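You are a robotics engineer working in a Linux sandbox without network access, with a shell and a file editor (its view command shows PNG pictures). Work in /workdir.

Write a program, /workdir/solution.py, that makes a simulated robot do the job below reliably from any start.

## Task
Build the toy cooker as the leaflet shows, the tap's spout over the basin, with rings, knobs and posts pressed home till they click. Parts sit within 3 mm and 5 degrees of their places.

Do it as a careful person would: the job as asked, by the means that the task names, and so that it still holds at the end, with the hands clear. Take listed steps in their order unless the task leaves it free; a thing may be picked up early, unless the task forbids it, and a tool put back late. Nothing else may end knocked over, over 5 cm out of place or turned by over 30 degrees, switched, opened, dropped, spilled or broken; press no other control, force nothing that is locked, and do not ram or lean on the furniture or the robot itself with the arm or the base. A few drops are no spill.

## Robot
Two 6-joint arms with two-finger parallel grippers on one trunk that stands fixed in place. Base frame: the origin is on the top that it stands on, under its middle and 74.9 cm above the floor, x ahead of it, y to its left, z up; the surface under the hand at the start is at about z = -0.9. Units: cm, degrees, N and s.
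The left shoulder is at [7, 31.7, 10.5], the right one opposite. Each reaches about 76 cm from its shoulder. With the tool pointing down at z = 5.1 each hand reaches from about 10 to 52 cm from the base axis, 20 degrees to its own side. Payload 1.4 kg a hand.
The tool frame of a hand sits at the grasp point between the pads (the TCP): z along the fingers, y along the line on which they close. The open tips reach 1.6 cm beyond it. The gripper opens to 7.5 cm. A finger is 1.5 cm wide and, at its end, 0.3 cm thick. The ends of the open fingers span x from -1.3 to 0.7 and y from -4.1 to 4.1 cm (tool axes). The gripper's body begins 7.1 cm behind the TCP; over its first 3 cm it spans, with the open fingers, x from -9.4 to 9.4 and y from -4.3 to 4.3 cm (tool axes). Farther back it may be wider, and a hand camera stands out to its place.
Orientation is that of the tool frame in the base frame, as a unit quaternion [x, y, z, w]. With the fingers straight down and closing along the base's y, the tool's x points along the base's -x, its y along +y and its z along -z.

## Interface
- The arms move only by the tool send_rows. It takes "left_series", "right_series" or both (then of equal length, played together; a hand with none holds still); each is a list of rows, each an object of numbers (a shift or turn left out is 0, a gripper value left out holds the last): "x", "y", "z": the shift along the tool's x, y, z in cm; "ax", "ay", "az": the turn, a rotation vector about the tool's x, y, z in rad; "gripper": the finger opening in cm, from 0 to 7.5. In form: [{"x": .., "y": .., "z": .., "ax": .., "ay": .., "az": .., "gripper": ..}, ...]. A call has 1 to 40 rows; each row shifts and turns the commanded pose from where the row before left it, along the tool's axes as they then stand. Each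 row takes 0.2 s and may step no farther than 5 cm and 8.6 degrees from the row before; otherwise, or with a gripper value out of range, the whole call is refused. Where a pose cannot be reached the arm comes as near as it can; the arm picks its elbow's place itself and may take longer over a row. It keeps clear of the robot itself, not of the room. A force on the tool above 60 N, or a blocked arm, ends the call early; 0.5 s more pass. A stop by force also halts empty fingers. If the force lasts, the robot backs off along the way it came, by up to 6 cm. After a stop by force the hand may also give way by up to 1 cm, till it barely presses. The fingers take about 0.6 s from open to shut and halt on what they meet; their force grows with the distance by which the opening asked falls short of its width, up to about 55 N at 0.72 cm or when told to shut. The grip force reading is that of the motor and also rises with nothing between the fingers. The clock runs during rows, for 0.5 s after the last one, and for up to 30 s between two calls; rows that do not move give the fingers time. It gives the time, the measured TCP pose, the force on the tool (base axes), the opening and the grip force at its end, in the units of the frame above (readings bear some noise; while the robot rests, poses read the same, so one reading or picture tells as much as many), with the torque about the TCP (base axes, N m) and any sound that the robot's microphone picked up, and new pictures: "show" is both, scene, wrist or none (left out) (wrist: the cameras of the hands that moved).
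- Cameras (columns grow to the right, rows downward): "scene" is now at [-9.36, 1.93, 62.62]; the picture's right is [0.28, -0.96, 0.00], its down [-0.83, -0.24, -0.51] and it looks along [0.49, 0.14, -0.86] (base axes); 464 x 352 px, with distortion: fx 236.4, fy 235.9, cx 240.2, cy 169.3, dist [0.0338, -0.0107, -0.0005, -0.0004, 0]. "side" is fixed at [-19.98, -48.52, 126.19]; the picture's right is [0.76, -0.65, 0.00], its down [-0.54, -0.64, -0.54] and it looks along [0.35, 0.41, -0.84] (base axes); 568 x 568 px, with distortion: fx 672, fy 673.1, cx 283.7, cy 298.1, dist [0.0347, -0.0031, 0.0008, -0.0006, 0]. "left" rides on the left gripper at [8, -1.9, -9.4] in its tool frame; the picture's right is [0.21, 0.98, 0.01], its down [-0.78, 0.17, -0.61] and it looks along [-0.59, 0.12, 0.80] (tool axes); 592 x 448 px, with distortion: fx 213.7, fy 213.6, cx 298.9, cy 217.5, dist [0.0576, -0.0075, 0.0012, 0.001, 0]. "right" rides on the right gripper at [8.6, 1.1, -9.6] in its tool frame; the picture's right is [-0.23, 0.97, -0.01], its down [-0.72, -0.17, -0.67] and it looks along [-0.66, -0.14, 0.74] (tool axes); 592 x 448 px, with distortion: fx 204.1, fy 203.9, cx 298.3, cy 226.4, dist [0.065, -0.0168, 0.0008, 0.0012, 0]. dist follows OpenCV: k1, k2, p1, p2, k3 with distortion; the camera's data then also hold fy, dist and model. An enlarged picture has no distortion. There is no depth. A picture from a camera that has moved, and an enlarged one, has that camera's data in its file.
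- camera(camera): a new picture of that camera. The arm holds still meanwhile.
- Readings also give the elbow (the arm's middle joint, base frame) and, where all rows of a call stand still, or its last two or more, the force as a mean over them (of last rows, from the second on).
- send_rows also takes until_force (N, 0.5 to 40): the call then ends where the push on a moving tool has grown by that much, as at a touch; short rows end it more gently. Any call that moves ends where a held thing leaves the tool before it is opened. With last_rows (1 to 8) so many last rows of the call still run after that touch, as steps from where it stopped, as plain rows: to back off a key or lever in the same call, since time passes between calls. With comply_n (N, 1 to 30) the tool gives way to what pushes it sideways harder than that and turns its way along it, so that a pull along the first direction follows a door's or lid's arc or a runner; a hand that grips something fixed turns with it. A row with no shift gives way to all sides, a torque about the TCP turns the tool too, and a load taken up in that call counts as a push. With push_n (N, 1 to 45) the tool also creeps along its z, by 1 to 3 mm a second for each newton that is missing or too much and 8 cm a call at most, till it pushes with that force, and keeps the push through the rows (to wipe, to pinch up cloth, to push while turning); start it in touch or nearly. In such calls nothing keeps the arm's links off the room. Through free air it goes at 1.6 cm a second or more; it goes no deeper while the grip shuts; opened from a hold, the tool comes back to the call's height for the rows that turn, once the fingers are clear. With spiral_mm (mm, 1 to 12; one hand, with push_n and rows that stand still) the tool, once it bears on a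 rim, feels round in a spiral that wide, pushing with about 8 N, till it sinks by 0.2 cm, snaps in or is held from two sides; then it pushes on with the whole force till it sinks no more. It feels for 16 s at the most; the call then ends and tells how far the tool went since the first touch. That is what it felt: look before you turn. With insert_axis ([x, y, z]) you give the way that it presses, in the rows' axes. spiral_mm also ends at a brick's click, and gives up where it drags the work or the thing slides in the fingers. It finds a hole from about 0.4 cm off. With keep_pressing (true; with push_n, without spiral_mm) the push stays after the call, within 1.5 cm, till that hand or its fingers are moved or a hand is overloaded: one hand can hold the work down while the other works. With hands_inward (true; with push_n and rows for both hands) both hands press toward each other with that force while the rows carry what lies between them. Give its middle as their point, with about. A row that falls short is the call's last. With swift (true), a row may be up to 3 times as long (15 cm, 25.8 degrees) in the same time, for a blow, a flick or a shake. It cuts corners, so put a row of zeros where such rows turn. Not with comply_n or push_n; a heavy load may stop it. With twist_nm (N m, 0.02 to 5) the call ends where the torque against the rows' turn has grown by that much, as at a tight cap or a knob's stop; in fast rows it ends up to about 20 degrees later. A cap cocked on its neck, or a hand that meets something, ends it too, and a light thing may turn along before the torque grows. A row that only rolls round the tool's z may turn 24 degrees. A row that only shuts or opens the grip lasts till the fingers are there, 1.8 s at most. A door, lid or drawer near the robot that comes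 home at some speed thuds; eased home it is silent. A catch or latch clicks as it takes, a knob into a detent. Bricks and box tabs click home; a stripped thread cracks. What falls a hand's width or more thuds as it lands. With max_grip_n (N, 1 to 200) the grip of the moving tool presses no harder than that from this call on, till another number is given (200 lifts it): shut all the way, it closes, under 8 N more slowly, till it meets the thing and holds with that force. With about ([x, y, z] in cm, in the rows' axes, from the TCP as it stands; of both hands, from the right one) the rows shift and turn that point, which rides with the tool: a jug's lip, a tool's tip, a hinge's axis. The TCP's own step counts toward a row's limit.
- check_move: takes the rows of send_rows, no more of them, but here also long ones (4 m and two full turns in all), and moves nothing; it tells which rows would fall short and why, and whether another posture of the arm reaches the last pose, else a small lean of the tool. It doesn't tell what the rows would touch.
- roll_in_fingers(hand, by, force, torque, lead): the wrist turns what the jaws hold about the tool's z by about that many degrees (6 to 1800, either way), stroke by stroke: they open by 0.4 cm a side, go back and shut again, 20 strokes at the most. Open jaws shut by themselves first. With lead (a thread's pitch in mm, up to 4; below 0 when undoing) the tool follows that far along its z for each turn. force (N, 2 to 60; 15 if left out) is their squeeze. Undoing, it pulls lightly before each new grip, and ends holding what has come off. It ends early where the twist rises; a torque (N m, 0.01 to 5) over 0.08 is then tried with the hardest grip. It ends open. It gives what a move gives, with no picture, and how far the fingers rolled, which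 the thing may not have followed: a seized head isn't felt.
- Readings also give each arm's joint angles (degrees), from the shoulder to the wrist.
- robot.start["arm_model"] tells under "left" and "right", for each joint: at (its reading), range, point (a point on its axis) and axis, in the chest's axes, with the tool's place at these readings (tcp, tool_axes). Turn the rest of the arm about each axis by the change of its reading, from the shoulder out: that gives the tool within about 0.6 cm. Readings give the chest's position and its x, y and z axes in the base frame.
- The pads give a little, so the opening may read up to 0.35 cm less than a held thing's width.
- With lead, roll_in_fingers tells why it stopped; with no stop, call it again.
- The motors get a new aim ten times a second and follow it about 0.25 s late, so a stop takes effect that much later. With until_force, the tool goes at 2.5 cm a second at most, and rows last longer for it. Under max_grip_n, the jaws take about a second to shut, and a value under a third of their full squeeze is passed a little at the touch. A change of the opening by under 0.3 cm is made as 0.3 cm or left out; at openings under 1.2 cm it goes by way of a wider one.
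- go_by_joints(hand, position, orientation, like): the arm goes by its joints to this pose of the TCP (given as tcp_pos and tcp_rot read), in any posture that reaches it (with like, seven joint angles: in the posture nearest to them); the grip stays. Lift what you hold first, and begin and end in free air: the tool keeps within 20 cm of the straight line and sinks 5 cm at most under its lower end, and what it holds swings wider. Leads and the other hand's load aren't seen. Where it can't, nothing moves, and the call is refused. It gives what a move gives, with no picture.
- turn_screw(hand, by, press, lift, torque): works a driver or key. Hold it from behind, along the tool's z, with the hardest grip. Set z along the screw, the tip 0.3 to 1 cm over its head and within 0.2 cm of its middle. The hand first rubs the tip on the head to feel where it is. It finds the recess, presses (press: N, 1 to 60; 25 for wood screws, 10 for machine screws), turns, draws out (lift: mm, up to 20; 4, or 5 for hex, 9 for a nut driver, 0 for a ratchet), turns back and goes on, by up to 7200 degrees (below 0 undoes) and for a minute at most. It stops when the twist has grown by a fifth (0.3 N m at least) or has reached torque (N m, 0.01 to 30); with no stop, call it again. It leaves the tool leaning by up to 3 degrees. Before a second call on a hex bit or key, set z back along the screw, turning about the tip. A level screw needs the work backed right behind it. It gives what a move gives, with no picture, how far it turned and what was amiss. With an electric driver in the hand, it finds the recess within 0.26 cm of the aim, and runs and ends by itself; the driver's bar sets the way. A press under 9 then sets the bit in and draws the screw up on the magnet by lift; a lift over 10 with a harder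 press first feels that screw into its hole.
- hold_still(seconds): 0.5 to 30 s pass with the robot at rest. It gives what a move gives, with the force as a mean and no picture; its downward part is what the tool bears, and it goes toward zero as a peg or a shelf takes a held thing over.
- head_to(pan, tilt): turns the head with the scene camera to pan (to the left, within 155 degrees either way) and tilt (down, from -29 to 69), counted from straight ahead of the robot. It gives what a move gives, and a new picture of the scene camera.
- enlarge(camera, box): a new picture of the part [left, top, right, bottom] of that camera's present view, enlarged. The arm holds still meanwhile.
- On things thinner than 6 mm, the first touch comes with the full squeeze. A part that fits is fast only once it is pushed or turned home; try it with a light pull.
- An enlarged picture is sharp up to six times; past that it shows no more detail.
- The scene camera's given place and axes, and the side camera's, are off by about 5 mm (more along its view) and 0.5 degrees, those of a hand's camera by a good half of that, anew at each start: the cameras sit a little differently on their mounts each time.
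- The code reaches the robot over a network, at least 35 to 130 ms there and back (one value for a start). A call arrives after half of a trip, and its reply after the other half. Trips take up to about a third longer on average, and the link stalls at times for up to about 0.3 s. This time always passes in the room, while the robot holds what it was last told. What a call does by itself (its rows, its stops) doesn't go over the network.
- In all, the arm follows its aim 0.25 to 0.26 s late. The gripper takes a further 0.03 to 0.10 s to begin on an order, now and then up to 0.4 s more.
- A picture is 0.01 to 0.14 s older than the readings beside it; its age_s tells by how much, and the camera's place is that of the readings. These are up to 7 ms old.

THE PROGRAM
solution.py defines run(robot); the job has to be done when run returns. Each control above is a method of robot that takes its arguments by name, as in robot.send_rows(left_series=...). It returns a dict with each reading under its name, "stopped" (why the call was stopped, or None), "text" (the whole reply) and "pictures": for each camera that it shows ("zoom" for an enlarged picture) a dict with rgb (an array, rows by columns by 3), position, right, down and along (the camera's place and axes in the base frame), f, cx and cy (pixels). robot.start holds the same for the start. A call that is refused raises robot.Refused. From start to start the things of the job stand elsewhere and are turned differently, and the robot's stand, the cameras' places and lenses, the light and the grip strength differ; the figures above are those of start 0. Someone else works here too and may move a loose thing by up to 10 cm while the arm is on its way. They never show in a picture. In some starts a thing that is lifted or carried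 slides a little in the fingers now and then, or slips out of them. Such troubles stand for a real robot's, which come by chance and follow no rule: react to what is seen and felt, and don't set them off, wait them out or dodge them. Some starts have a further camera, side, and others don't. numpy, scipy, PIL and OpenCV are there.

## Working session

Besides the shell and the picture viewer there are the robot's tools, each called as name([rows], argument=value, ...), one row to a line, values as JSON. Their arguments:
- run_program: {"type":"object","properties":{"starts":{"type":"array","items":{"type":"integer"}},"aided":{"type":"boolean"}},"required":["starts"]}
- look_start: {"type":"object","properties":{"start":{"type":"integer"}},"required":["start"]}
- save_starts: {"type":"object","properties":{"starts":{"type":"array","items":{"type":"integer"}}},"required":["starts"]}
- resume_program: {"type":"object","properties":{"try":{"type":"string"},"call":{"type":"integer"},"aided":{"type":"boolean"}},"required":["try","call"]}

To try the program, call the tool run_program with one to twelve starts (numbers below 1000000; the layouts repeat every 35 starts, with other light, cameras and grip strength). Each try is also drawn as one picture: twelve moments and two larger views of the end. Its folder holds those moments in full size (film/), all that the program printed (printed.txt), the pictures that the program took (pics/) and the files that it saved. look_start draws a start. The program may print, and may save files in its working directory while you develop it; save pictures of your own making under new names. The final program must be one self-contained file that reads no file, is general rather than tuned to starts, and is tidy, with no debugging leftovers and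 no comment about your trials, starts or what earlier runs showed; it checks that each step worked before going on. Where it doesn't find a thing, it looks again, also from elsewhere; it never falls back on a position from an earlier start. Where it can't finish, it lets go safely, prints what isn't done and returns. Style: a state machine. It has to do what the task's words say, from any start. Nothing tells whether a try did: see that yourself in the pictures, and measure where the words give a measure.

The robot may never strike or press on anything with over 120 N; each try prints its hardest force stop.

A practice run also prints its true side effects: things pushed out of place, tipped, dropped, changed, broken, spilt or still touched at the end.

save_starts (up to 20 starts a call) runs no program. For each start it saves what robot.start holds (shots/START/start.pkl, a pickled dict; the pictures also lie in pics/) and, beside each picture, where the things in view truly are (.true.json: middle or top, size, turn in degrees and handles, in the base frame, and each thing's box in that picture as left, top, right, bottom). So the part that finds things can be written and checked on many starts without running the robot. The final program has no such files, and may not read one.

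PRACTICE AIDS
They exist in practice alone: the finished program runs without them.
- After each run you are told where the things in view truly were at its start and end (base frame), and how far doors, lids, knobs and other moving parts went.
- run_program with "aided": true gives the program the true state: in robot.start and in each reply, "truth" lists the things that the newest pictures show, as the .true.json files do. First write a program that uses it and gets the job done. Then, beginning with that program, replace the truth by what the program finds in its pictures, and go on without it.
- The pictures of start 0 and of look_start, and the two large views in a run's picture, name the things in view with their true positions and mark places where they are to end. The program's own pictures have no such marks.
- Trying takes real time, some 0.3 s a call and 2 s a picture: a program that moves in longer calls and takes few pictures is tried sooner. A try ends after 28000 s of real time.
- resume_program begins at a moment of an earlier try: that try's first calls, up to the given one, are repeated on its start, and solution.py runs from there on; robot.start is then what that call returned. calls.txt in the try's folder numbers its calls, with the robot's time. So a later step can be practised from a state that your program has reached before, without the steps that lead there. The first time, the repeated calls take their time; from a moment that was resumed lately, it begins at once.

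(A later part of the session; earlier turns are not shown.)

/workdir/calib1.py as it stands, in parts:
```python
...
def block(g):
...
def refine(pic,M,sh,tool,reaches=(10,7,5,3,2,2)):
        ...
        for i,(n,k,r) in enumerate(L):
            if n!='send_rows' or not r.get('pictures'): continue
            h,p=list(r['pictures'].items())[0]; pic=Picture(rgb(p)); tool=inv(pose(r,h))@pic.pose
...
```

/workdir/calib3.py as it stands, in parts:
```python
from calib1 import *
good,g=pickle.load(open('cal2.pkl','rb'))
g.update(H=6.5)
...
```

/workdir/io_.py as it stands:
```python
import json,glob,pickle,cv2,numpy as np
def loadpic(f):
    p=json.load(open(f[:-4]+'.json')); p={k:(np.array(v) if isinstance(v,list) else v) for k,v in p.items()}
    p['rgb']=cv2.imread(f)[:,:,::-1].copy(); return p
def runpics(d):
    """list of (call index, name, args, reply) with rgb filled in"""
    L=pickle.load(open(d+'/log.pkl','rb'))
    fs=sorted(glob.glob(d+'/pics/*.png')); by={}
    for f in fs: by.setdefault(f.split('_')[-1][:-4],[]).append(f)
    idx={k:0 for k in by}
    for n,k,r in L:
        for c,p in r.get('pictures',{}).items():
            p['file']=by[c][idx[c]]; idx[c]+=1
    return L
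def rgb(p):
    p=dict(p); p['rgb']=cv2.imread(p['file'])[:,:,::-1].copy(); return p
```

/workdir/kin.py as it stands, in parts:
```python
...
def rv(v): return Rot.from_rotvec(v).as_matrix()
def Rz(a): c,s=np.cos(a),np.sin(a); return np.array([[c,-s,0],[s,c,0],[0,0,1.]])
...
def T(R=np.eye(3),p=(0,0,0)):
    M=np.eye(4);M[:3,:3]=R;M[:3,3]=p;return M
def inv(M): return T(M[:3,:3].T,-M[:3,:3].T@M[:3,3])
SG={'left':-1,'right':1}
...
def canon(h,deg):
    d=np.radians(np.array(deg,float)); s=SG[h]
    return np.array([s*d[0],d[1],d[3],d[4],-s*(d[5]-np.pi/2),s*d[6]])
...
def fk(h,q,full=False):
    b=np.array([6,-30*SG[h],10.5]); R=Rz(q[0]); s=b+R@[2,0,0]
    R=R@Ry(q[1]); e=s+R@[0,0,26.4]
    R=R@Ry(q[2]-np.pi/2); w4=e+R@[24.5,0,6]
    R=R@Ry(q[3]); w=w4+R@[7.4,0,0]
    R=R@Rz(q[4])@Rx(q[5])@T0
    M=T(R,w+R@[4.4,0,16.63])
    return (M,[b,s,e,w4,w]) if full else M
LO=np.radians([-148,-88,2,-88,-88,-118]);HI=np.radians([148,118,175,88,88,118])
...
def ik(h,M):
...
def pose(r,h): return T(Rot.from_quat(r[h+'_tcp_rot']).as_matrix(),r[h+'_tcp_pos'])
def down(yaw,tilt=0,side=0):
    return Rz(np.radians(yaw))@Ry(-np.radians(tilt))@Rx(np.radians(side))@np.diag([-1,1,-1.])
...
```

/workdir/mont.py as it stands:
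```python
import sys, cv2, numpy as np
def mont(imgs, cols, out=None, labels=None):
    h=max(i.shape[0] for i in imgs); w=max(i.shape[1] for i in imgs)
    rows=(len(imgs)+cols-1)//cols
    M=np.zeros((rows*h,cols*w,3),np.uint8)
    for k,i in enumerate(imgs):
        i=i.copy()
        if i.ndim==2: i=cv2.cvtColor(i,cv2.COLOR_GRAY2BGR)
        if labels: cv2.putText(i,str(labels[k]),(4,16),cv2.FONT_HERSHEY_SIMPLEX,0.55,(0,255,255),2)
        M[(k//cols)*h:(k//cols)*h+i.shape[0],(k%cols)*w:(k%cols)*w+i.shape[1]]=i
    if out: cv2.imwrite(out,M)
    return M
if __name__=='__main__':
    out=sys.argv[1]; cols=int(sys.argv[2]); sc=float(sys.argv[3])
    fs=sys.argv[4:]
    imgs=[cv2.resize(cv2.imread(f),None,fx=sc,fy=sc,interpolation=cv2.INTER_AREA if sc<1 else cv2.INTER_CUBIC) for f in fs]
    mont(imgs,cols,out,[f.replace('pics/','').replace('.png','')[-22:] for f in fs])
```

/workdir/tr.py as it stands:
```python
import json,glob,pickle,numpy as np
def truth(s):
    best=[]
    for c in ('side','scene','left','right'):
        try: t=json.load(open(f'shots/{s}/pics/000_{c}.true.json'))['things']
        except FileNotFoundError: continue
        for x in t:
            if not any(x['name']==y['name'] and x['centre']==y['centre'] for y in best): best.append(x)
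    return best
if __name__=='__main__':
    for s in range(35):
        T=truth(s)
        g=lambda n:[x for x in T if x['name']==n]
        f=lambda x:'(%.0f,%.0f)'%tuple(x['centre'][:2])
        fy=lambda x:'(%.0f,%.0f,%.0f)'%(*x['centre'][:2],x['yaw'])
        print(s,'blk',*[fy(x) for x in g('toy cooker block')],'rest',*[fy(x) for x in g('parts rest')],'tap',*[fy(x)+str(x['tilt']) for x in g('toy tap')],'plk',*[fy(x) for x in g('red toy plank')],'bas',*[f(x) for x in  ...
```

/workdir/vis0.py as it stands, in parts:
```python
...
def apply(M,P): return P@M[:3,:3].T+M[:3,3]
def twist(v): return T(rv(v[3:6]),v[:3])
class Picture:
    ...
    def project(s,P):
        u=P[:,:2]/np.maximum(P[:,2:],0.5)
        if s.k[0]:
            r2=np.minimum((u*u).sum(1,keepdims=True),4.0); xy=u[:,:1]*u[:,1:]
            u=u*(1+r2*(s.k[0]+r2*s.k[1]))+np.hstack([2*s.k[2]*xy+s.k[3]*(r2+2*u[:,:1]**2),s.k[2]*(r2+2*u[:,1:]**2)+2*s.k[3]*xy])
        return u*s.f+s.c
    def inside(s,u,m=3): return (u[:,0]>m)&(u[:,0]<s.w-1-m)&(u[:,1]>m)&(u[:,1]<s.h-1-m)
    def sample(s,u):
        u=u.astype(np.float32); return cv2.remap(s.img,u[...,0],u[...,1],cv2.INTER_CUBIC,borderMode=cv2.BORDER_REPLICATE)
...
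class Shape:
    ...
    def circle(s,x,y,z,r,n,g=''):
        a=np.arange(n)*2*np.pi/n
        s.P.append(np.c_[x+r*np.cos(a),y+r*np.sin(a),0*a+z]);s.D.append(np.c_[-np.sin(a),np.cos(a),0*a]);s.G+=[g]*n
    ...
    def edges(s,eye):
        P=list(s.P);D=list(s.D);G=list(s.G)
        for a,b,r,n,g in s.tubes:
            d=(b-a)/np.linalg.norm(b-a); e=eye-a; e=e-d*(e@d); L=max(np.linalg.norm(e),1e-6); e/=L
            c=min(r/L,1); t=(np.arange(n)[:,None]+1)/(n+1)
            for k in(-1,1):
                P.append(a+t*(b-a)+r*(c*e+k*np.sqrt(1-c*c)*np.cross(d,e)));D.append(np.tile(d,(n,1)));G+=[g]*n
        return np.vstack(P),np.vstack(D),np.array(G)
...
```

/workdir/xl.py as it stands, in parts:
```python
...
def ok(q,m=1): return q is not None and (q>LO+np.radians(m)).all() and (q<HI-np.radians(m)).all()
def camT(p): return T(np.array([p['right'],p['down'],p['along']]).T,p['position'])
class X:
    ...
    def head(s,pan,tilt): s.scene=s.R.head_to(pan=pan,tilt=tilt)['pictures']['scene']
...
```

View /workdir/v/a.png

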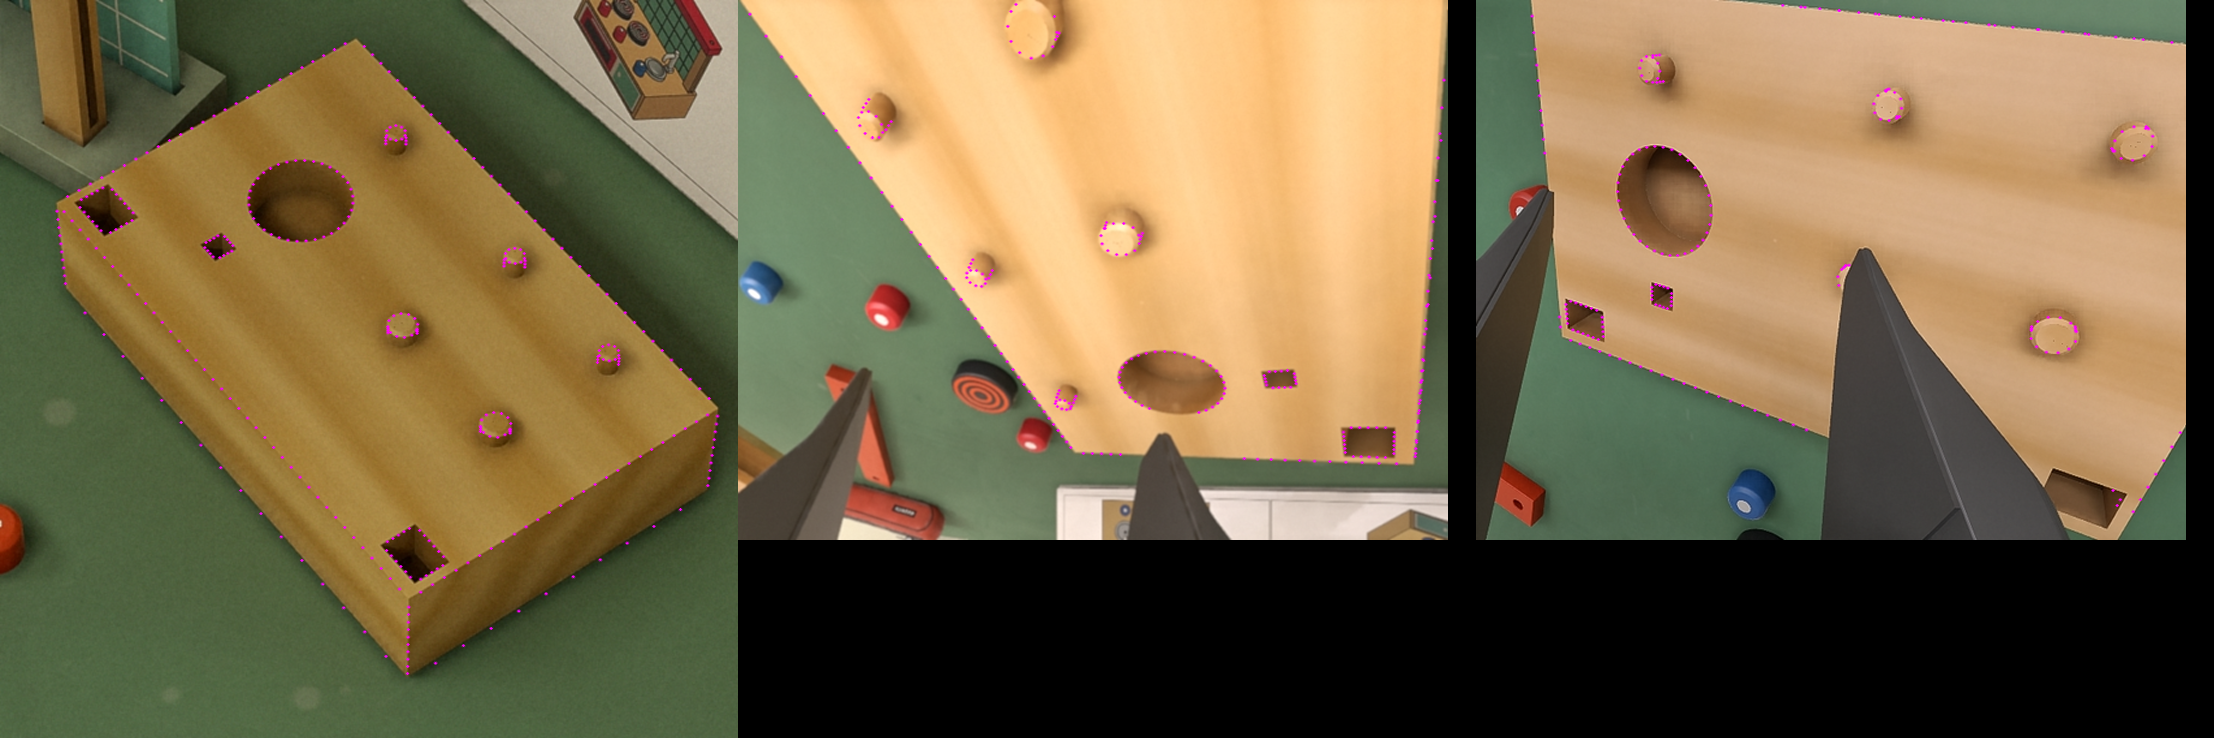

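```bash
cd /workdir; cat > calib4.py <<'E'
from calib1 import *
np.set_printoptions(precision=2,suppress=True,linewidth=200)
good,g=pickle.load(open('cal2.pkl','rb'))
g.update(H=6.0,rh=1.0,kh=1.3,rt=.55,kt=.35,rr=.7,kr=.5); keys=list(g)
items=[(o,Picture(rgb(o['p'])),[o['M']]) for o in good]+[(o,Picture(rgb(o['zoom'])),[o['M']]) for o in good if 'zoom' in o]
for rnd in range(5):
    sh=block(g); shs=[block({**g,k:g[k]+1e-3}) for k in keys]
    A=np.eye(len(keys))*1.; bb=np.zeros(len(keys)); st={}
    for o,pic,Mr in items:
        M,m,q=refine(pic,Mr[0],sh,o['tool'],(3,2)); Mr[0]=M
        eye=np.linalg.inv(M)[:3,3]
        f=lambda M,sh:((pic.project(apply(M,sh.edges(eye)[0][m['ok']]))-m['tgt'])*m['n']).sum(1)
        r=f(M,sh); Jp=np.array([f(twist(e*1e-4)@M,sh)-r for e in np.eye(6)]).T*1e4; Jg=np.array([f(M,s)-r for s in shs]).T*1e3
        W=m['w']/(1+(r/.7)**2)*(1 if pic.k[0] else 4); K=np.linalg.solve(Jp.T@(Jp*W[:,None]),(Jp*W[:,None]).T)
        Jg=Jg-Jp@(K@Jg); r2=r-Jp@(K@r); A+=Jg.T@(Jg*W[:,None]); bb+=Jg.T@(W*r2)
        for G,ri,wi in zip(m['G'],r,m['w']): st.setdefault(G,[]).append((abs(ri),wi))
    d=-np.linalg.solve(A,bb)
    g={k:g[k]+x*1.5 for k,x in zip(keys,d)}
print({k:round(float(v),3) for k,v in g.items()})
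print({str(k):(np.median(np.array(v)[:,0]).round(2).item(),np.array(v)[:,1].mean().round(2).item()) for k,v in st.items()})
for o,pic,Mr in items:
    if pic.k[0]: o['M']=Mr[0]
dd=[]
for o,pic,Mr in items:
    if not pic.k[0]:
        w=Picture(rgb(o['p'])); P=sh.edges(np.zeros(3))[0]; ok=pic.inside(pic.project(apply(Mr[0],P)))&(apply(Mr[0],P)[:,2]>1)
        dd.append(np.median(w.project(apply(Mr[0],P[ok]))-w.project(apply(o['M'],P[ok])),0))
print('zoom vs wide px',np.median(dd,0),np.std(dd,0))
pickle.dump((good,g),open('cal4.pkl','wb'))
E
python3 calib4.py
cat > calib5.py <<'E'
from calib1 import *
from scipy.optimize import least_squares
np.set_printoptions(precision=2,suppress=True,linewidth=200)
good,g=pickle.load(open('cal4.pkl','rb'))
def gtorque(h,q):
    def U(q):
        M,(b,s,e,w4,w)=fk(h,q,True); return 9.81*(1.2*(s[2]+e[2])/2+1.0*(e[2]+w4[2])/2+.45*w4[2]+.4*w[2]+.9*(w+M[:3,2]*7)[2])/100
    return np.array([(U(q+d*1e-4)-U(q))/1e-4 for d in np.eye(6)])
for mode in (0,1,2):
  print('mode',mode)
  for s in (2,3,5,12,22,25):
    O=[o for o in good if o['s']==s]
    for o in O:
        o['q6']=ik(o['h'],pose(o['r'],o['h'])); o['g']=gtorque(o['h'],o['q6']); o['dir']=np.sign(o['q6']-ik(o['h'],pose(o['prev'],o['h'])) ) if 'left_tcp_pos' in o['prev'] else np.zeros(6)
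    def res(x,raw=False):
        B=T(Rz(x[3]),O[0]['B'][:3,3]+x[:3]-[0,0,.7])@T(O[0]['B'][:3,:3]*(1+x[4])); out=[]
        sc=np.linalg.norm(B[:3,0])
        for o in O:
            y=x[5:17] if o['h']=='left' else x[17:29]
            q=o['q6']+y[:6]
            if mode>=1: q=q-x[29:35]*o['g']
            if mode>=2: q=q+x[35:41]*o['dir']
            tool=fk(o['h'],q); M=o['M'].copy(); M[:3]*=1+x[4]
            t2=B@np.linalg.inv(M)@inv(o['tool']@twist(y[6:])); E=inv(tool)@t2
            out.append(np.r_[t2[:3,3]-tool[:3,3],np.degrees(Rot.from_matrix(t2[:3,:3]@tool[:3,:3].T).as_rotvec())])
        if raw: return np.array(out)
        return np.r_[(np.array(out)/[.05,.05,.05,.15,.15,.15]).ravel(),x[:5]/[.04,.04,.04,.005,.001],x[5:29]/np.tile([.06]*6+[.25]*3+[.005]*3,2),x[29:35]/.03,x[35:]/.01]
    f=least_squares(res,np.zeros(41),loss='soft_l1'); x=f.x; r=res(x,True)
    print(s,'rms',np.sqrt((r**2).mean(0)),'med',np.median(abs(r),0),'L',np.degrees(x[5:11]).round(1),x[11:14],'R',np.degrees(x[17:23]).round(1),x[23:26])
    if mode: print('    comp deg/Nm',np.degrees(x[29:35]),'backl',np.degrees(x[35:]))
E
python3 calib5.py
```

```text
{'H': 6.118, 'px': 11.779, 'py': 6.886, 'pw': 2.404, 'pd': 1.8, 'tx': 6.987, 'ty': 3.989, 'tw': 1.12, 'bx': 6.983, 'by': -0.599, 'br': 2.407, 'x1': -8.787, 'x2': -1.996, 'ry': 0.292, 'rr': 0.689, 'rh': 0.914, 'ky': -5.986, 'kr': 0.481, 'kh': 1.205, 'W': 17.012, 'rt': 0.553, 'kt': 0.344, 'kx': 6.98}
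{'top': (0.08, 0.97), 'post': (0.17, 1.0), 'tap': (0.16, 1.0), 'basin': (0.18, 1.0), 'rtop': (0.41, 0.79), 'ktop': (0.52, 0.63), 'rside': (0.5, 0.93), 'kside': (0.47, 0.83), 'foot': (0.15, 1.0), 'corner': (0.15, 1.0)}
zoom vs wide px [0.14 0.01] [0.47 0.38]
mode 0
2 rms [0.06 0.06 0.09 0.2  0.19 0.24] med [0.04 0.03 0.04 0.13 0.09 0.13] L [ 0.2  0.1  1.3 -1.  -0.2 -0.6] [ 0.32  0.08 -0.08] R [-1.5  1.1  0.5  1.2  1.5  0.1] [ 0.37 -0.23 -0.24]
3 rms [0.06 0.06 0.06 0.17 0.2  0.16] med [0.04 0.04 0.03 0.14 0.13 0.12] L [ 1.3  0.5  0.7 -2.4 -2.6  2.6] [-0.01 -0.39 -0.2 ] R [ 0.9 -0.2  0.9 -4.5 -0.6 -3.3] [ 0.01 -0.09 -0.36]
5 rms [0.05 0.07 0.07 0.19 0.13 0.23] med [0.04 0.04 0.04 0.15 0.06 0.16] L [ 1.   0.4  2.1  0.8 -1.5  5.2] [ 0.02  0.05 -0.34] R [-1.5  0.5  1.7  1.9  1.1  2.6] [ 0.1  -0.18 -0.02]
12 rms [0.06 0.08 0.12 0.18 0.15 0.21] med [0.03 0.03 0.05 0.11 0.12 0.17] L [ 1.8 -0.5  3.4  1.2 -1.6 -2.3] [-0.07 -0.27  0.01] R [-0.4  1.2  1.3  0.8  0.1 -1.1] [ 0.1  -0.14  0.01]
22 rms [0.07 0.08 0.07 0.21 0.17 0.21] med [0.05 0.04 0.05 0.09 0.11 0.13] L [ 0.5  0.5  1.5 -0.5  1.2  0.3] [ 0.26 -0.03 -0.44] R [ 2.4  0.4  0.1 -2.4 -4.  -0.4] [ 0.03 -0.09  0.02]
25 rms [0.07 0.07 0.08 0.3  0.29 0.19] med [0.04 0.04 0.05 0.11 0.13 0.12] L [0.6 1.9 0.4 1.3 1.2 2.9] [0.19 0.04 0.51] R [-2.3  0.8  1.7  2.3  0.5 -3.6] [ 0.42 -0.05  0.27]
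mode 1
2 rms [0.06 0.06 0.08 0.16 0.19 0.23] med [0.04 0.02 0.03 0.09 0.11 0.18] L [ 0.2 -0.3 -2.1 -0.6 -0.1 -0.5] [0.32 0.   0.03] R [-1.5  0.8 -2.9  1.6  1.5  0.1] [ 0.38 -0.31 -0.13]
    comp deg/Nm [ 0.    0.03  0.52 -0.13  0.83  0.  ] backl [0. 0. 0. 0. 0. 0.]
3 rms [0.06 0.05 0.05 0.17 0.1  0.17] med [0.03 0.04 0.02 0.08 0.06 0.12] L [ 1.1 -0.9 -1.2 -2.2 -2.5  2.6] [ 0.01 -0.54 -0.05] R [ 1.  -1.3 -1.2 -4.1 -0.6 -3. ] [ 0.01 -0.28 -0.16]
    comp deg/Nm [0.   0.1  0.34 0.16 1.28 0.  ] backl [0. 0. 0. 0. 0. 0.]
5 rms [0.05 0.06 0.06 0.13 0.11 0.22] med [0.04 0.03 0.05 0.08 0.05 0.17] L [ 0.9 -0.3  1.4  0.8 -1.5  5.1] [ 0.04 -0.03 -0.22] R [-1.4  0.   0.9  2.2  1.1  2.8] [ 0.11 -0.31  0.16]
    comp deg/Nm [0.   0.06 0.09 0.54 0.78 0.  ] backl [0. 0. 0. 0. 0. 0.]
12 rms [0.06 0.08 0.1  0.11 0.16 0.2 ] med [0.04 0.04 0.05 0.07 0.07 0.18] L [ 1.6 -1.5  1.3  1.4 -1.4 -2.5] [-0.08 -0.37  0.14] R [-0.4  0.3 -0.8  1.2  0.2 -1.1] [ 0.11 -0.28  0.19]
    comp deg/Nm [-0.    0.09  0.33  0.2   1.05  0.  ] backl [0. 0. 0. 0. 0. 0.]
22 rms [0.07 0.05 0.06 0.13 0.13 0.19] med [0.04 0.02 0.03 0.06 0.13 0.13] L [ 0.6 -0.  -3.9 -0.   1.3  0.4] [ 0.25 -0.08 -0.24] R [ 2.3 -0.2 -5.4 -2.  -3.9 -0.4] [-0.01 -0.21  0.15]
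    comp deg/Nm [-0.    0.07  0.85  0.09  0.23  0.  ] backl [0. 0. 0. 0. 0. 0.]
25 rms [0.07 0.05 0.05 0.26 0.22 0.19] med [0.04 0.02 0.04 0.11 0.05 0.13] L [ 0.6  1.4 -3.5  1.6  1.2  2.8] [ 0.2  -0.04  0.75] R [-2.3  0.3 -2.6  2.9  0.5 -3.6] [ 0.43 -0.16  0.5 ]
    comp deg/Nm [-0.    0.03  0.64  0.14  0.76  0.  ] backl [0. 0. 0. 0. 0. 0.]
mode 2
2 rms [0.05 0.03 0.06 0.15 0.18 0.13] med [0.04 0.02 0.03 0.09 0.09 0.07] L [ 0.2 -0.5 -0.8 -0.8 -0.2 -0.5] [0.31 0.1  0.02] R [-1.5  0.5 -1.8  1.5  1.4  0.2] [ 0.38 -0.28 -0.08]
    comp deg/Nm [ 0.    0.06  0.35  0.    0.73 -0.  ] backl [-0.12 -0.09 -0.04 -0.   -0.06 -0.12]
3 rms [0.04 0.05 0.04 0.16 0.09 0.12] med [0.02 0.02 0.02 0.07 0.04 0.07] L [ 1.2 -0.9 -0.6 -2.5 -2.5  2.6] [ 0.01 -0.43 -0.13] R [ 1.  -1.5 -0.6 -4.2 -0.6 -3.1] [ 0.03 -0.23 -0.15]
    comp deg/Nm [-0.    0.12  0.25  0.27  1.15  0.  ] backl [-0.1  -0.07 -0.    0.03 -0.02 -0.05]
5 rms [0.04 0.05 0.06 0.15 0.11 0.13] med [0.02 0.03 0.04 0.11 0.05 0.09] L [ 0.9 -0.1  2.3  0.8 -1.5  5.2] [ 0.04  0.05 -0.26] R [-1.5  0.1  1.8  2.   1.1  2.7] [ 0.14 -0.23  0.05]
    comp deg/Nm [-0.    0.04 -0.03  0.37  0.89 -0.  ] backl [-0.12  0.01  0.06 -0.04  0.01 -0.12]
12 rms [0.06 0.07 0.09 0.13 0.14 0.16] med [0.03 0.02 0.03 0.07 0.07 0.13] L [ 1.6 -1.4  0.4  1.1 -1.4 -2.6] [-0.08 -0.27  0.03] R [-0.3  0.2 -1.7  1.   0.2 -1.2] [ 0.14 -0.22  0.19]
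    comp deg/Nm [-0.    0.09  0.52  0.29  1.01  0.  ] backl [-0.08 -0.07 -0.13  0.01  0.03 -0.08]
22 rms [0.06 0.04 0.06 0.14 0.14 0.14] med [0.03 0.03 0.04 0.07 0.11 0.08] L [ 0.6  0.2 -4.  -0.1  1.3  0.4] [ 0.27 -0.07 -0.28] R [ 2.3 -0.1 -5.4 -2.1 -3.9 -0.5] [ 0.01 -0.16  0.1 ]
    comp deg/Nm [0.   0.06 0.86 0.11 0.15 0.  ] backl [-0.06  0.01 -0.    0.03 -0.03 -0.1 ]
25 rms [0.05 0.04 0.04 0.26 0.25 0.16] med [0.03 0.02 0.02 0.1  0.1  0.08] L [ 0.7  1.6 -3.9  1.6  1.2  3. ] [0.18 0.01 0.82] R [-2.4  0.8 -2.9  2.5  0.5 -3.8] [ 0.46 -0.06  0.36]
    comp deg/Nm [-0.   -0.01  0.72  0.11  0.67  0.  ] backl [-0.14  0.08  0.04  0.13  0.   -0.1 ]
```

```bash
cd /workdir
cat > reach.py <<'E'
from kin import *
def margin(h,M):
    q=ik(h,M)
    if q is None: return -99
    m=np.degrees(np.minimum(q-LO,HI-q)); m[2]=min(m[2],np.degrees(q[2]-FO)-12)
    return m.min()
for name,zs in (('board',(24.0,14.5)),('plank',(20.5,16.5)),('post',(17,12))):
    print(name,'min tilt for margin>3; rows r, cols psi (angle between tilt dir and radial)')
    print('    ',' '.join('%3d'%p for p in range(0,121,10)))
    for r in range(20,71,5):
        row=[]
        for psi in range(0,121,10):
            res=None
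            for b in range(0,91,3):
                if all(margin('right',T(down(psi,b),[6+r,-30,z]))>3 for z in zs): res=b;break
            row.append('%3d'%res if res is not None else '  .')
        print('%3d '%r,' '.join(row))
E
python3 reach.py; python3 - <<'E'
from io_ import *
from kin import *
import xl
L=runpics('runs/005_start0')
from mont import mont
ims=[]
for i,ax in ((3,(0,2)),(5,(1,2))):
    p=rgb(L[i][2]['pictures']['zoom']); M=pose(L[i-1][2],'right')
    a,b=np.meshgrid(np.arange(4,-26,-1/25),np.arange(-13,13,1/25))
    P=np.zeros(a.shape+(3,));P[...,2]=a;P[...,ax[0]]=b
    if ax[0]==1: P[...,0]=-3
    P=P@M[:3,:3].T+M[:3,3]
    v=(P-p['position'])@np.array([p['right'],p['down'],p['along']]).T
    u=(v[...,:2]/v[...,2:]*p['f']+[p['cx'],p['cy']]).astype(np.float32)
    im=cv2.remap(p['rgb'][:,:,::-1],u[...,0],u[...,1],cv2.INTER_CUBIC)
    for z in range(2,-26,-2):
        cv2.putText(im,str(z),((4-z)*25-8,12),0,0.4,(0,0,255))
        for x in range(-12,13,2): cv2.circle(im,((4-z)*25,(x+13)*25),1,(0,255,255),-1)
    for x in range(-12,13,2): cv2.putText(im,str(x),(2,(x+13)*25+4),0,0.4,(0,0,255))
    ims.append(im)
mont(ims,2,'v/a.png')
E
```

```text
board min tilt for margin>3; rows r, cols psi (angle between tilt dir and radial)
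       0  10  20  30  40  50  60  70  80  90 100 110 120
 20   21  24  24  27  33   .   .   .   .   .   .   .   .
 25   21  21  21  24  27  33   .   .   .   .   .   .   .
 30   21  21  21  21  24  30  45   .   .   .   .   .   .
 35   21  21  21  24  27  33  42   .   .   .   .   .   .
 40   24  24  27  27  30  36  45   .   .   .   .   .   .
 45   30  30  30  33  36  42  51   .   .   .   .   .   .
 50   39  39  39  42  45  51  63   .   .   .   .   .   .
 55   48  48  48  51  57  63  75   .   .   .   .   .   .
 60   57  57  60  63  66  75  84   .   .   .   .   .   .
 65   66  66  69  72  78  87   .   .   .   .   .   .   .
 70   78  78  81  87   .   .   .   .   .   .   .   .   .
plank min tilt for margin>3; rows r, cols psi (angle between tilt dir and radial)
       0  10  20  30  40  50  60  70  80  90 100 110 120
 20   12  12  15  15  18  24   .   .   .   .   .   .   .
 25   12  12  12  12  15  18  24   .   .   .   .   .   .
 30   12  12  12  12  15  18  24   .   .   .   .   .   .
 35   15  15  15  15  18  21  27  51   .   .   .   .   .
 40   18  18  18  21  21  27  33  57   .   .   .   .   .
 45   24  24  24  27  30  33  42  69   .   .   .   .   .
 50   33  33  33  36  39  45  54  78   .   .   .   .   .
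 55   42  42  45  45  51  57  69   .   .   .   .   .   .
 60   51  51  54  57  63  69  81   .   .   .   .   .   .
 65   63  63  66  69  75  81  90   .   .   .   .   .   .
 70   75  75  78  81  90   .   .   .   .   .   .   .   .
post min tilt for margin>3; rows r, cols psi (angle between tilt dir and radial)
       0  10  20  30  40  50  60  70  80  90 100 110 120
 20    3   3   3   3   3   3   6   9   .   .   .   .   .
 25    3   3   3   3   3   3   3   3   6   .   .   .   .
 30    3   3   6   6   6   6   6   6  12   .   .   .   .
 35    9   9   9   9   9   9  12  15   .   .   .   .   .
 40   12  12  12  12  15  15  21  27   .   .   .   .   .
 45   18  18  18  21  21  24  30  45   .   .   .   .   .
 50   27  27  27  30  33  36  42  63   .   .   .   .   .
 55   36  39  39  42  45  51  60  84   .   .   .   .   .
 60   48  48  48  51  57  63  75  87   .   .   .   .   .
 65   57  57  60  63  69  78  87   .   .   .   .   .   .
 70   69  72  72  78  87   .   .   .   .   .   .   .   .
```

View /workdir/v/a.png

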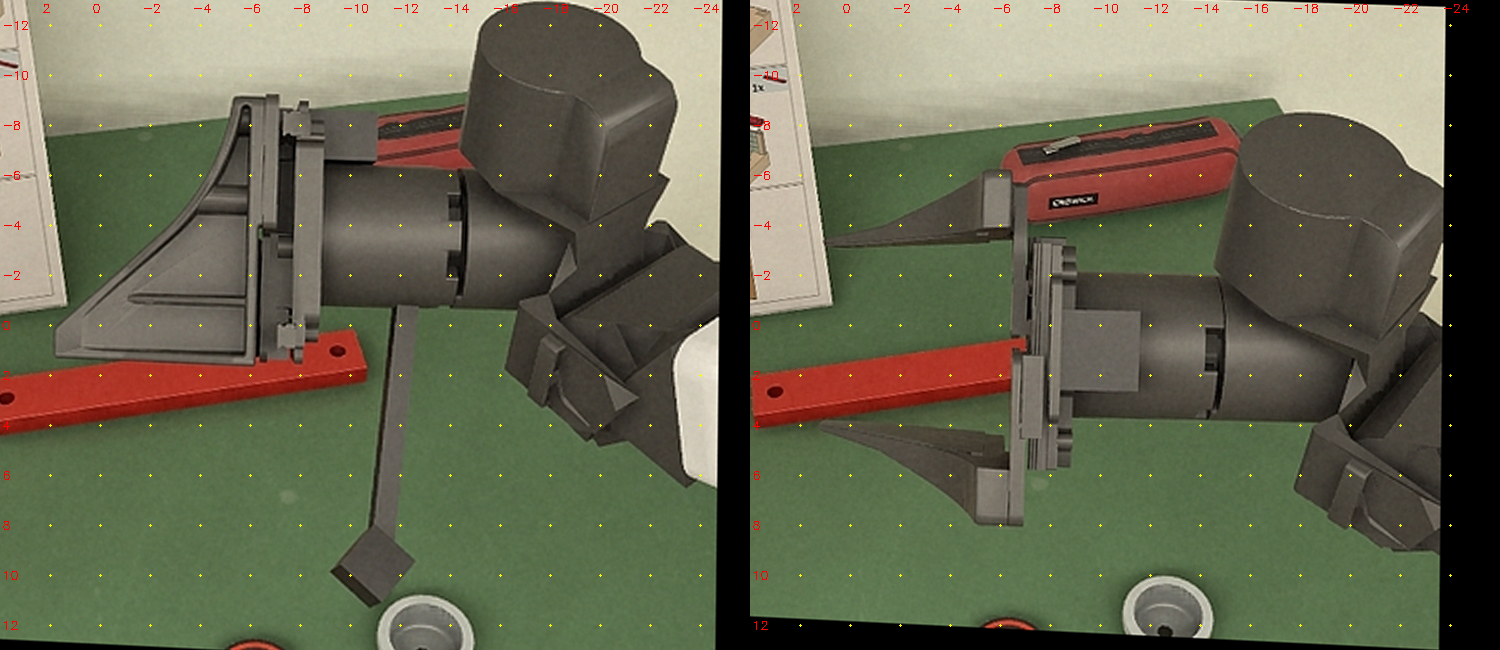

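```bash
cd /workdir
cat > stiff.py <<'E'
from io_ import *
from kin import *
np.set_printoptions(precision=2,suppress=True,linewidth=200)
def jac(h,q):
    M=fk(h,q); J=np.zeros((6,6))
    for i in range(6):
        N=fk(h,q+np.eye(6)[i]*1e-5); J[:3,i]=(N[:3,3]-M[:3,3])/100/1e-5; J[3:,i]=Rot.from_matrix(N[:3,:3]@M[:3,:3].T).as_rotvec()/1e-5
    return J
if __name__=='__main__':
  for d in ['runs/004_start0']+[f'runs/006_start{s}' for s in (2,3,5,12)]:
    L=pickle.load(open(d+'/log.pkl','rb')); cmd={h:pose(L[0][2],h) for h in SG}; A=[];B=[]
    for n,k,r in L:
        if n!='send_rows': continue
        for h in SG:
            if h+'_series' in k:
                for w in k[h+'_series']: cmd[h]=cmd[h]@T(rv([w.get(a,0) for a in('ax','ay','az')]),[w.get(a,0) for a in 'xyz'])
                q=canon(h,r[h+'_joint angles']); qc=ik(h,cmd[h])
                if qc is None: continue
                A.append(ik(h,pose(r,h))-qc); B.append(jac(h,q).T@np.r_[r[h+'_contact_force'],r[h+'_moment']])
    A=np.array(A);B=np.array(B)
    print(d,'K',np.array([np.polyfit(A[:,j],B[:,j],1)[0] for j in range(6)]),'corr',np.array([np.corrcoef(A[:,j],B[:,j])[0,1] for j in range(6)]),'sd tau',B.std(0),'sd lag',np.degrees(A.std(0)))
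E
python3 stiff.py; python3 - <<'E'
from io_ import *
from vis0 import *
from mont import mont
ims=[]
for s in (0,34,17):
    p=Picture(loadpic(f'shots/{s}/pics/000_side.png')); im=p.rgb[:,:,::-1].copy()
    for P,c in [((0,0,z),(0,255,255)) for z in range(0,70,10)]+[((-10,0,z),(255,0,255)) for z in range(0,70,10)]+[((-20,0,z),(255,255,0)) for z in range(0,70,10)]+[((6+a,y+b,0),(0,0,255)) for a in(-4,4) for b in(-10,10) for y in (-30,30)]:
        u=p.project(apply(inv(p.pose),np.array([P],float)))[0]; cv2.circle(im,(int(u[0]),int(u[1])),2,c,-1)
    ims.append(im)
mont(ims,3,'v/a.png')
E
```

```text
runs/004_start0 K [ -8.42 -23.32  56.55 -37.3   18.61   3.2 ] corr [-0.15 -0.39  0.54 -0.36  0.14  0.19] sd tau [0.16 0.3  0.68 0.44 0.1  0.06] sd lag [0.17 0.28 0.37 0.24 0.04 0.21]
runs/006_start2 K [-1.06 -8.77  1.16  9.59  1.23 16.97] corr [-0.01 -0.12  0.01  0.08  0.06  0.41] sd tau [0.47 0.8  1.58 1.31 0.1  0.21] sd lag [0.3  0.62 1.16 0.63 0.28 0.29]
runs/006_start3 K [ 24.26   0.34  59.69 -42.48  -5.44   4.36] corr [ 0.32  0.    0.27 -0.24 -0.21  0.18] sd tau [0.32 0.55 1.18 0.79 0.14 0.12] sd lag [0.24 0.32 0.3  0.26 0.3  0.29]
runs/006_start5 K [ 22.84 -37.67  76.05 -42.67  -2.39   2.76] corr [ 0.38 -0.47  0.44 -0.29 -0.11  0.15] sd tau [0.29 0.39 1.02 0.7  0.1  0.1 ] sd lag [0.28 0.28 0.33 0.27 0.28 0.3 ]
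runs/006_start12 K [ 18.26 -22.24  22.63 -21.01  -2.49   7.59] corr [ 0.16 -0.3   0.15 -0.15 -0.09  0.33] sd tau [0.4  0.5  1.3  0.92 0.12 0.12] sd lag [0.2  0.38 0.48 0.38 0.26 0.31]
```

View /workdir/v/a.png

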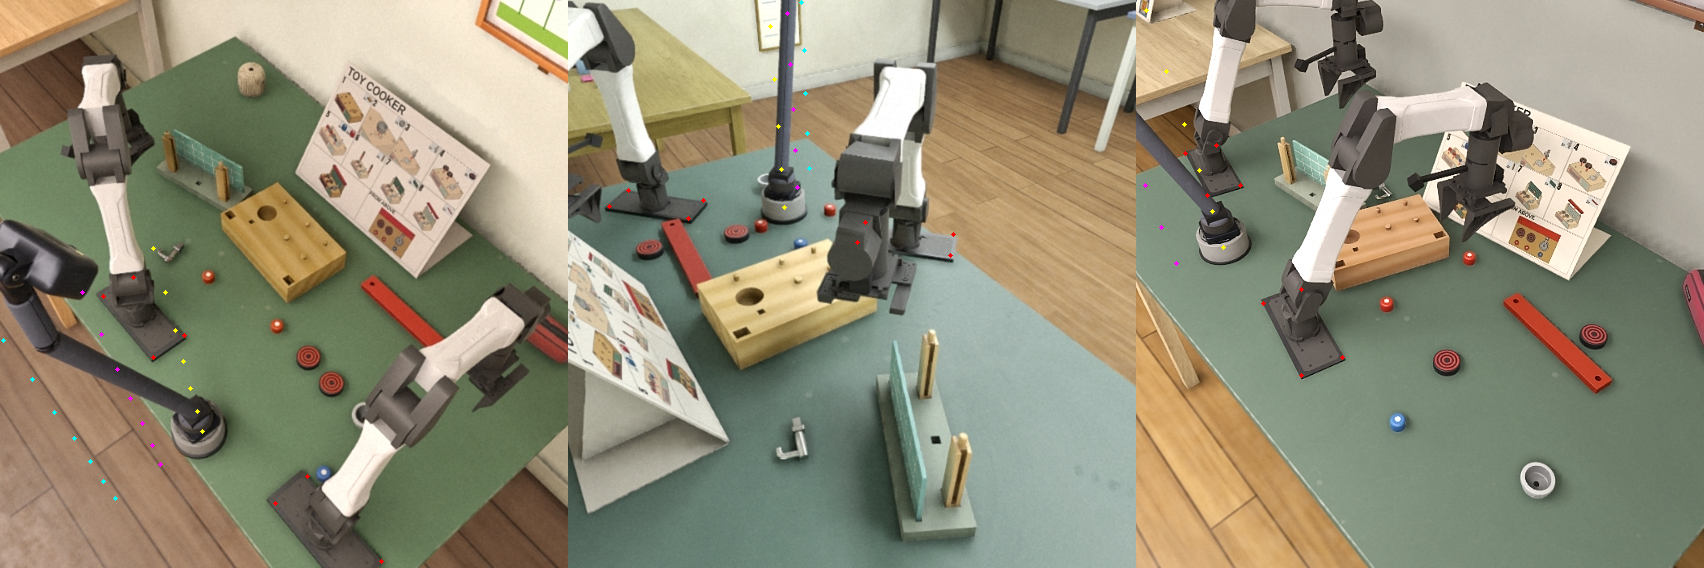

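```bash
cd /workdir
cat > col.py <<'E'
from io_ import *
from vis0 import *
from tr import truth
import collections
S=collections.defaultdict(list)
for s in range(35):
    Tt=truth(s); b=[x for x in Tt if x['name']=='toy cooker block'][0]; sc=b['size'][0]/27; z0=b['foot_top_z'][0]
    for cam in ('side','scene'):
        p=Picture(loadpic(f'shots/{s}/pics/000_{cam}.png'))
        vis=json.load(open(f'shots/{s}/pics/000_{cam}.true.json'))['things']
        for t in vis:
            n=t['name']; R=Rz(np.radians(t['yaw'])); c=np.array(t['centre'])
            if n=='toy cooker block': P=[(x,y,2.3) for x in(-10,-5,2) for y in(-3,3)]
            elif n=='red toy plank': P=[(x,0,.8) for x in(-8,-4,0,4,8)]
            elif n=='tiled back board': P=[(x,0,z) for x in(-5,-2,2,5) for z in(-1,1.5,3.5)]
            elif n=='parts rest': P=[(x,y,1.1) for x in(-5,-3,3,5) for y in (-1,-2.5)]
            elif n=='grooved post': P=[(0,0,z) for z in(-2,0,2,4)]
            elif n=='pencil case': P=[(x,y,2) for x in(-5,0,5) for y in (-2,2)]
            elif n=='leaflet': continue
            elif 'knob' in n:
                l,tp,r,bt=t['box']; im=p.rgb[max(tp,0):bt,max(l,0):r].reshape(-1,3).astype(float)
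                if len(im)<9: continue
                k=(im[:,0] if 'red' in n else im[:,2])+10; k=np.argsort(-k/(im[:,1]+10))[:len(im)//3]; S[n].append(np.median(im[k],0)); continue
            elif 'basin' in n:
                l,tp,r,bt=t['box']; im=p.rgb[max(tp,0):bt,max(l,0):r].reshape(-1,3).astype(float)
                if len(im)<9: continue
                S[n].append(np.median(im[np.argsort(-im[:,0])[:len(im)//4]],0)); continue
            else: continue
            u=p.project(apply(inv(p.pose),np.array(P)*sc@R.T+c)); 
            if p.inside(u).all(): S[n].append(np.median(p.sample(u[None])[0],0))
        u=p.project(apply(inv(p.pose),np.array([(x,y,z0) for x in(15,25,35,45) for y in range(-40,41,8)],float)))
        c=p.sample(u[p.inside(u)][None])[0]; c=c[c[:,1]>c[:,0]+8]; S['table'].append(np.median(c,0))
im=np.full((700,1000,3),255,np.uint8)
for i,(n,v) in enumerate(S.items()):
    v=np.array(v); a=np.log((v[:,0]+10)/(v[:,1]+10)); b=np.log((v[:,2]+10)/(v[:,1]+10))
    print(n,len(v),'a',np.percentile(a,[5,20,50,80,95]).round(2),'b',np.percentile(b,[5,20,50,80,95]).round(2),'G',np.percentile(v[:,1],[5,50,95]).round())
E
python3 col.py
```

```text
Traceback (most recent call last):
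  File "/workdir/col.py", line 21, in <module>
    l,tp,r,bt=t['box']; im=p.rgb[max(tp,0):bt,max(l,0):r].reshape(-1,3).astype(float)
              ~^^^^^^^
KeyError: 'box'
```

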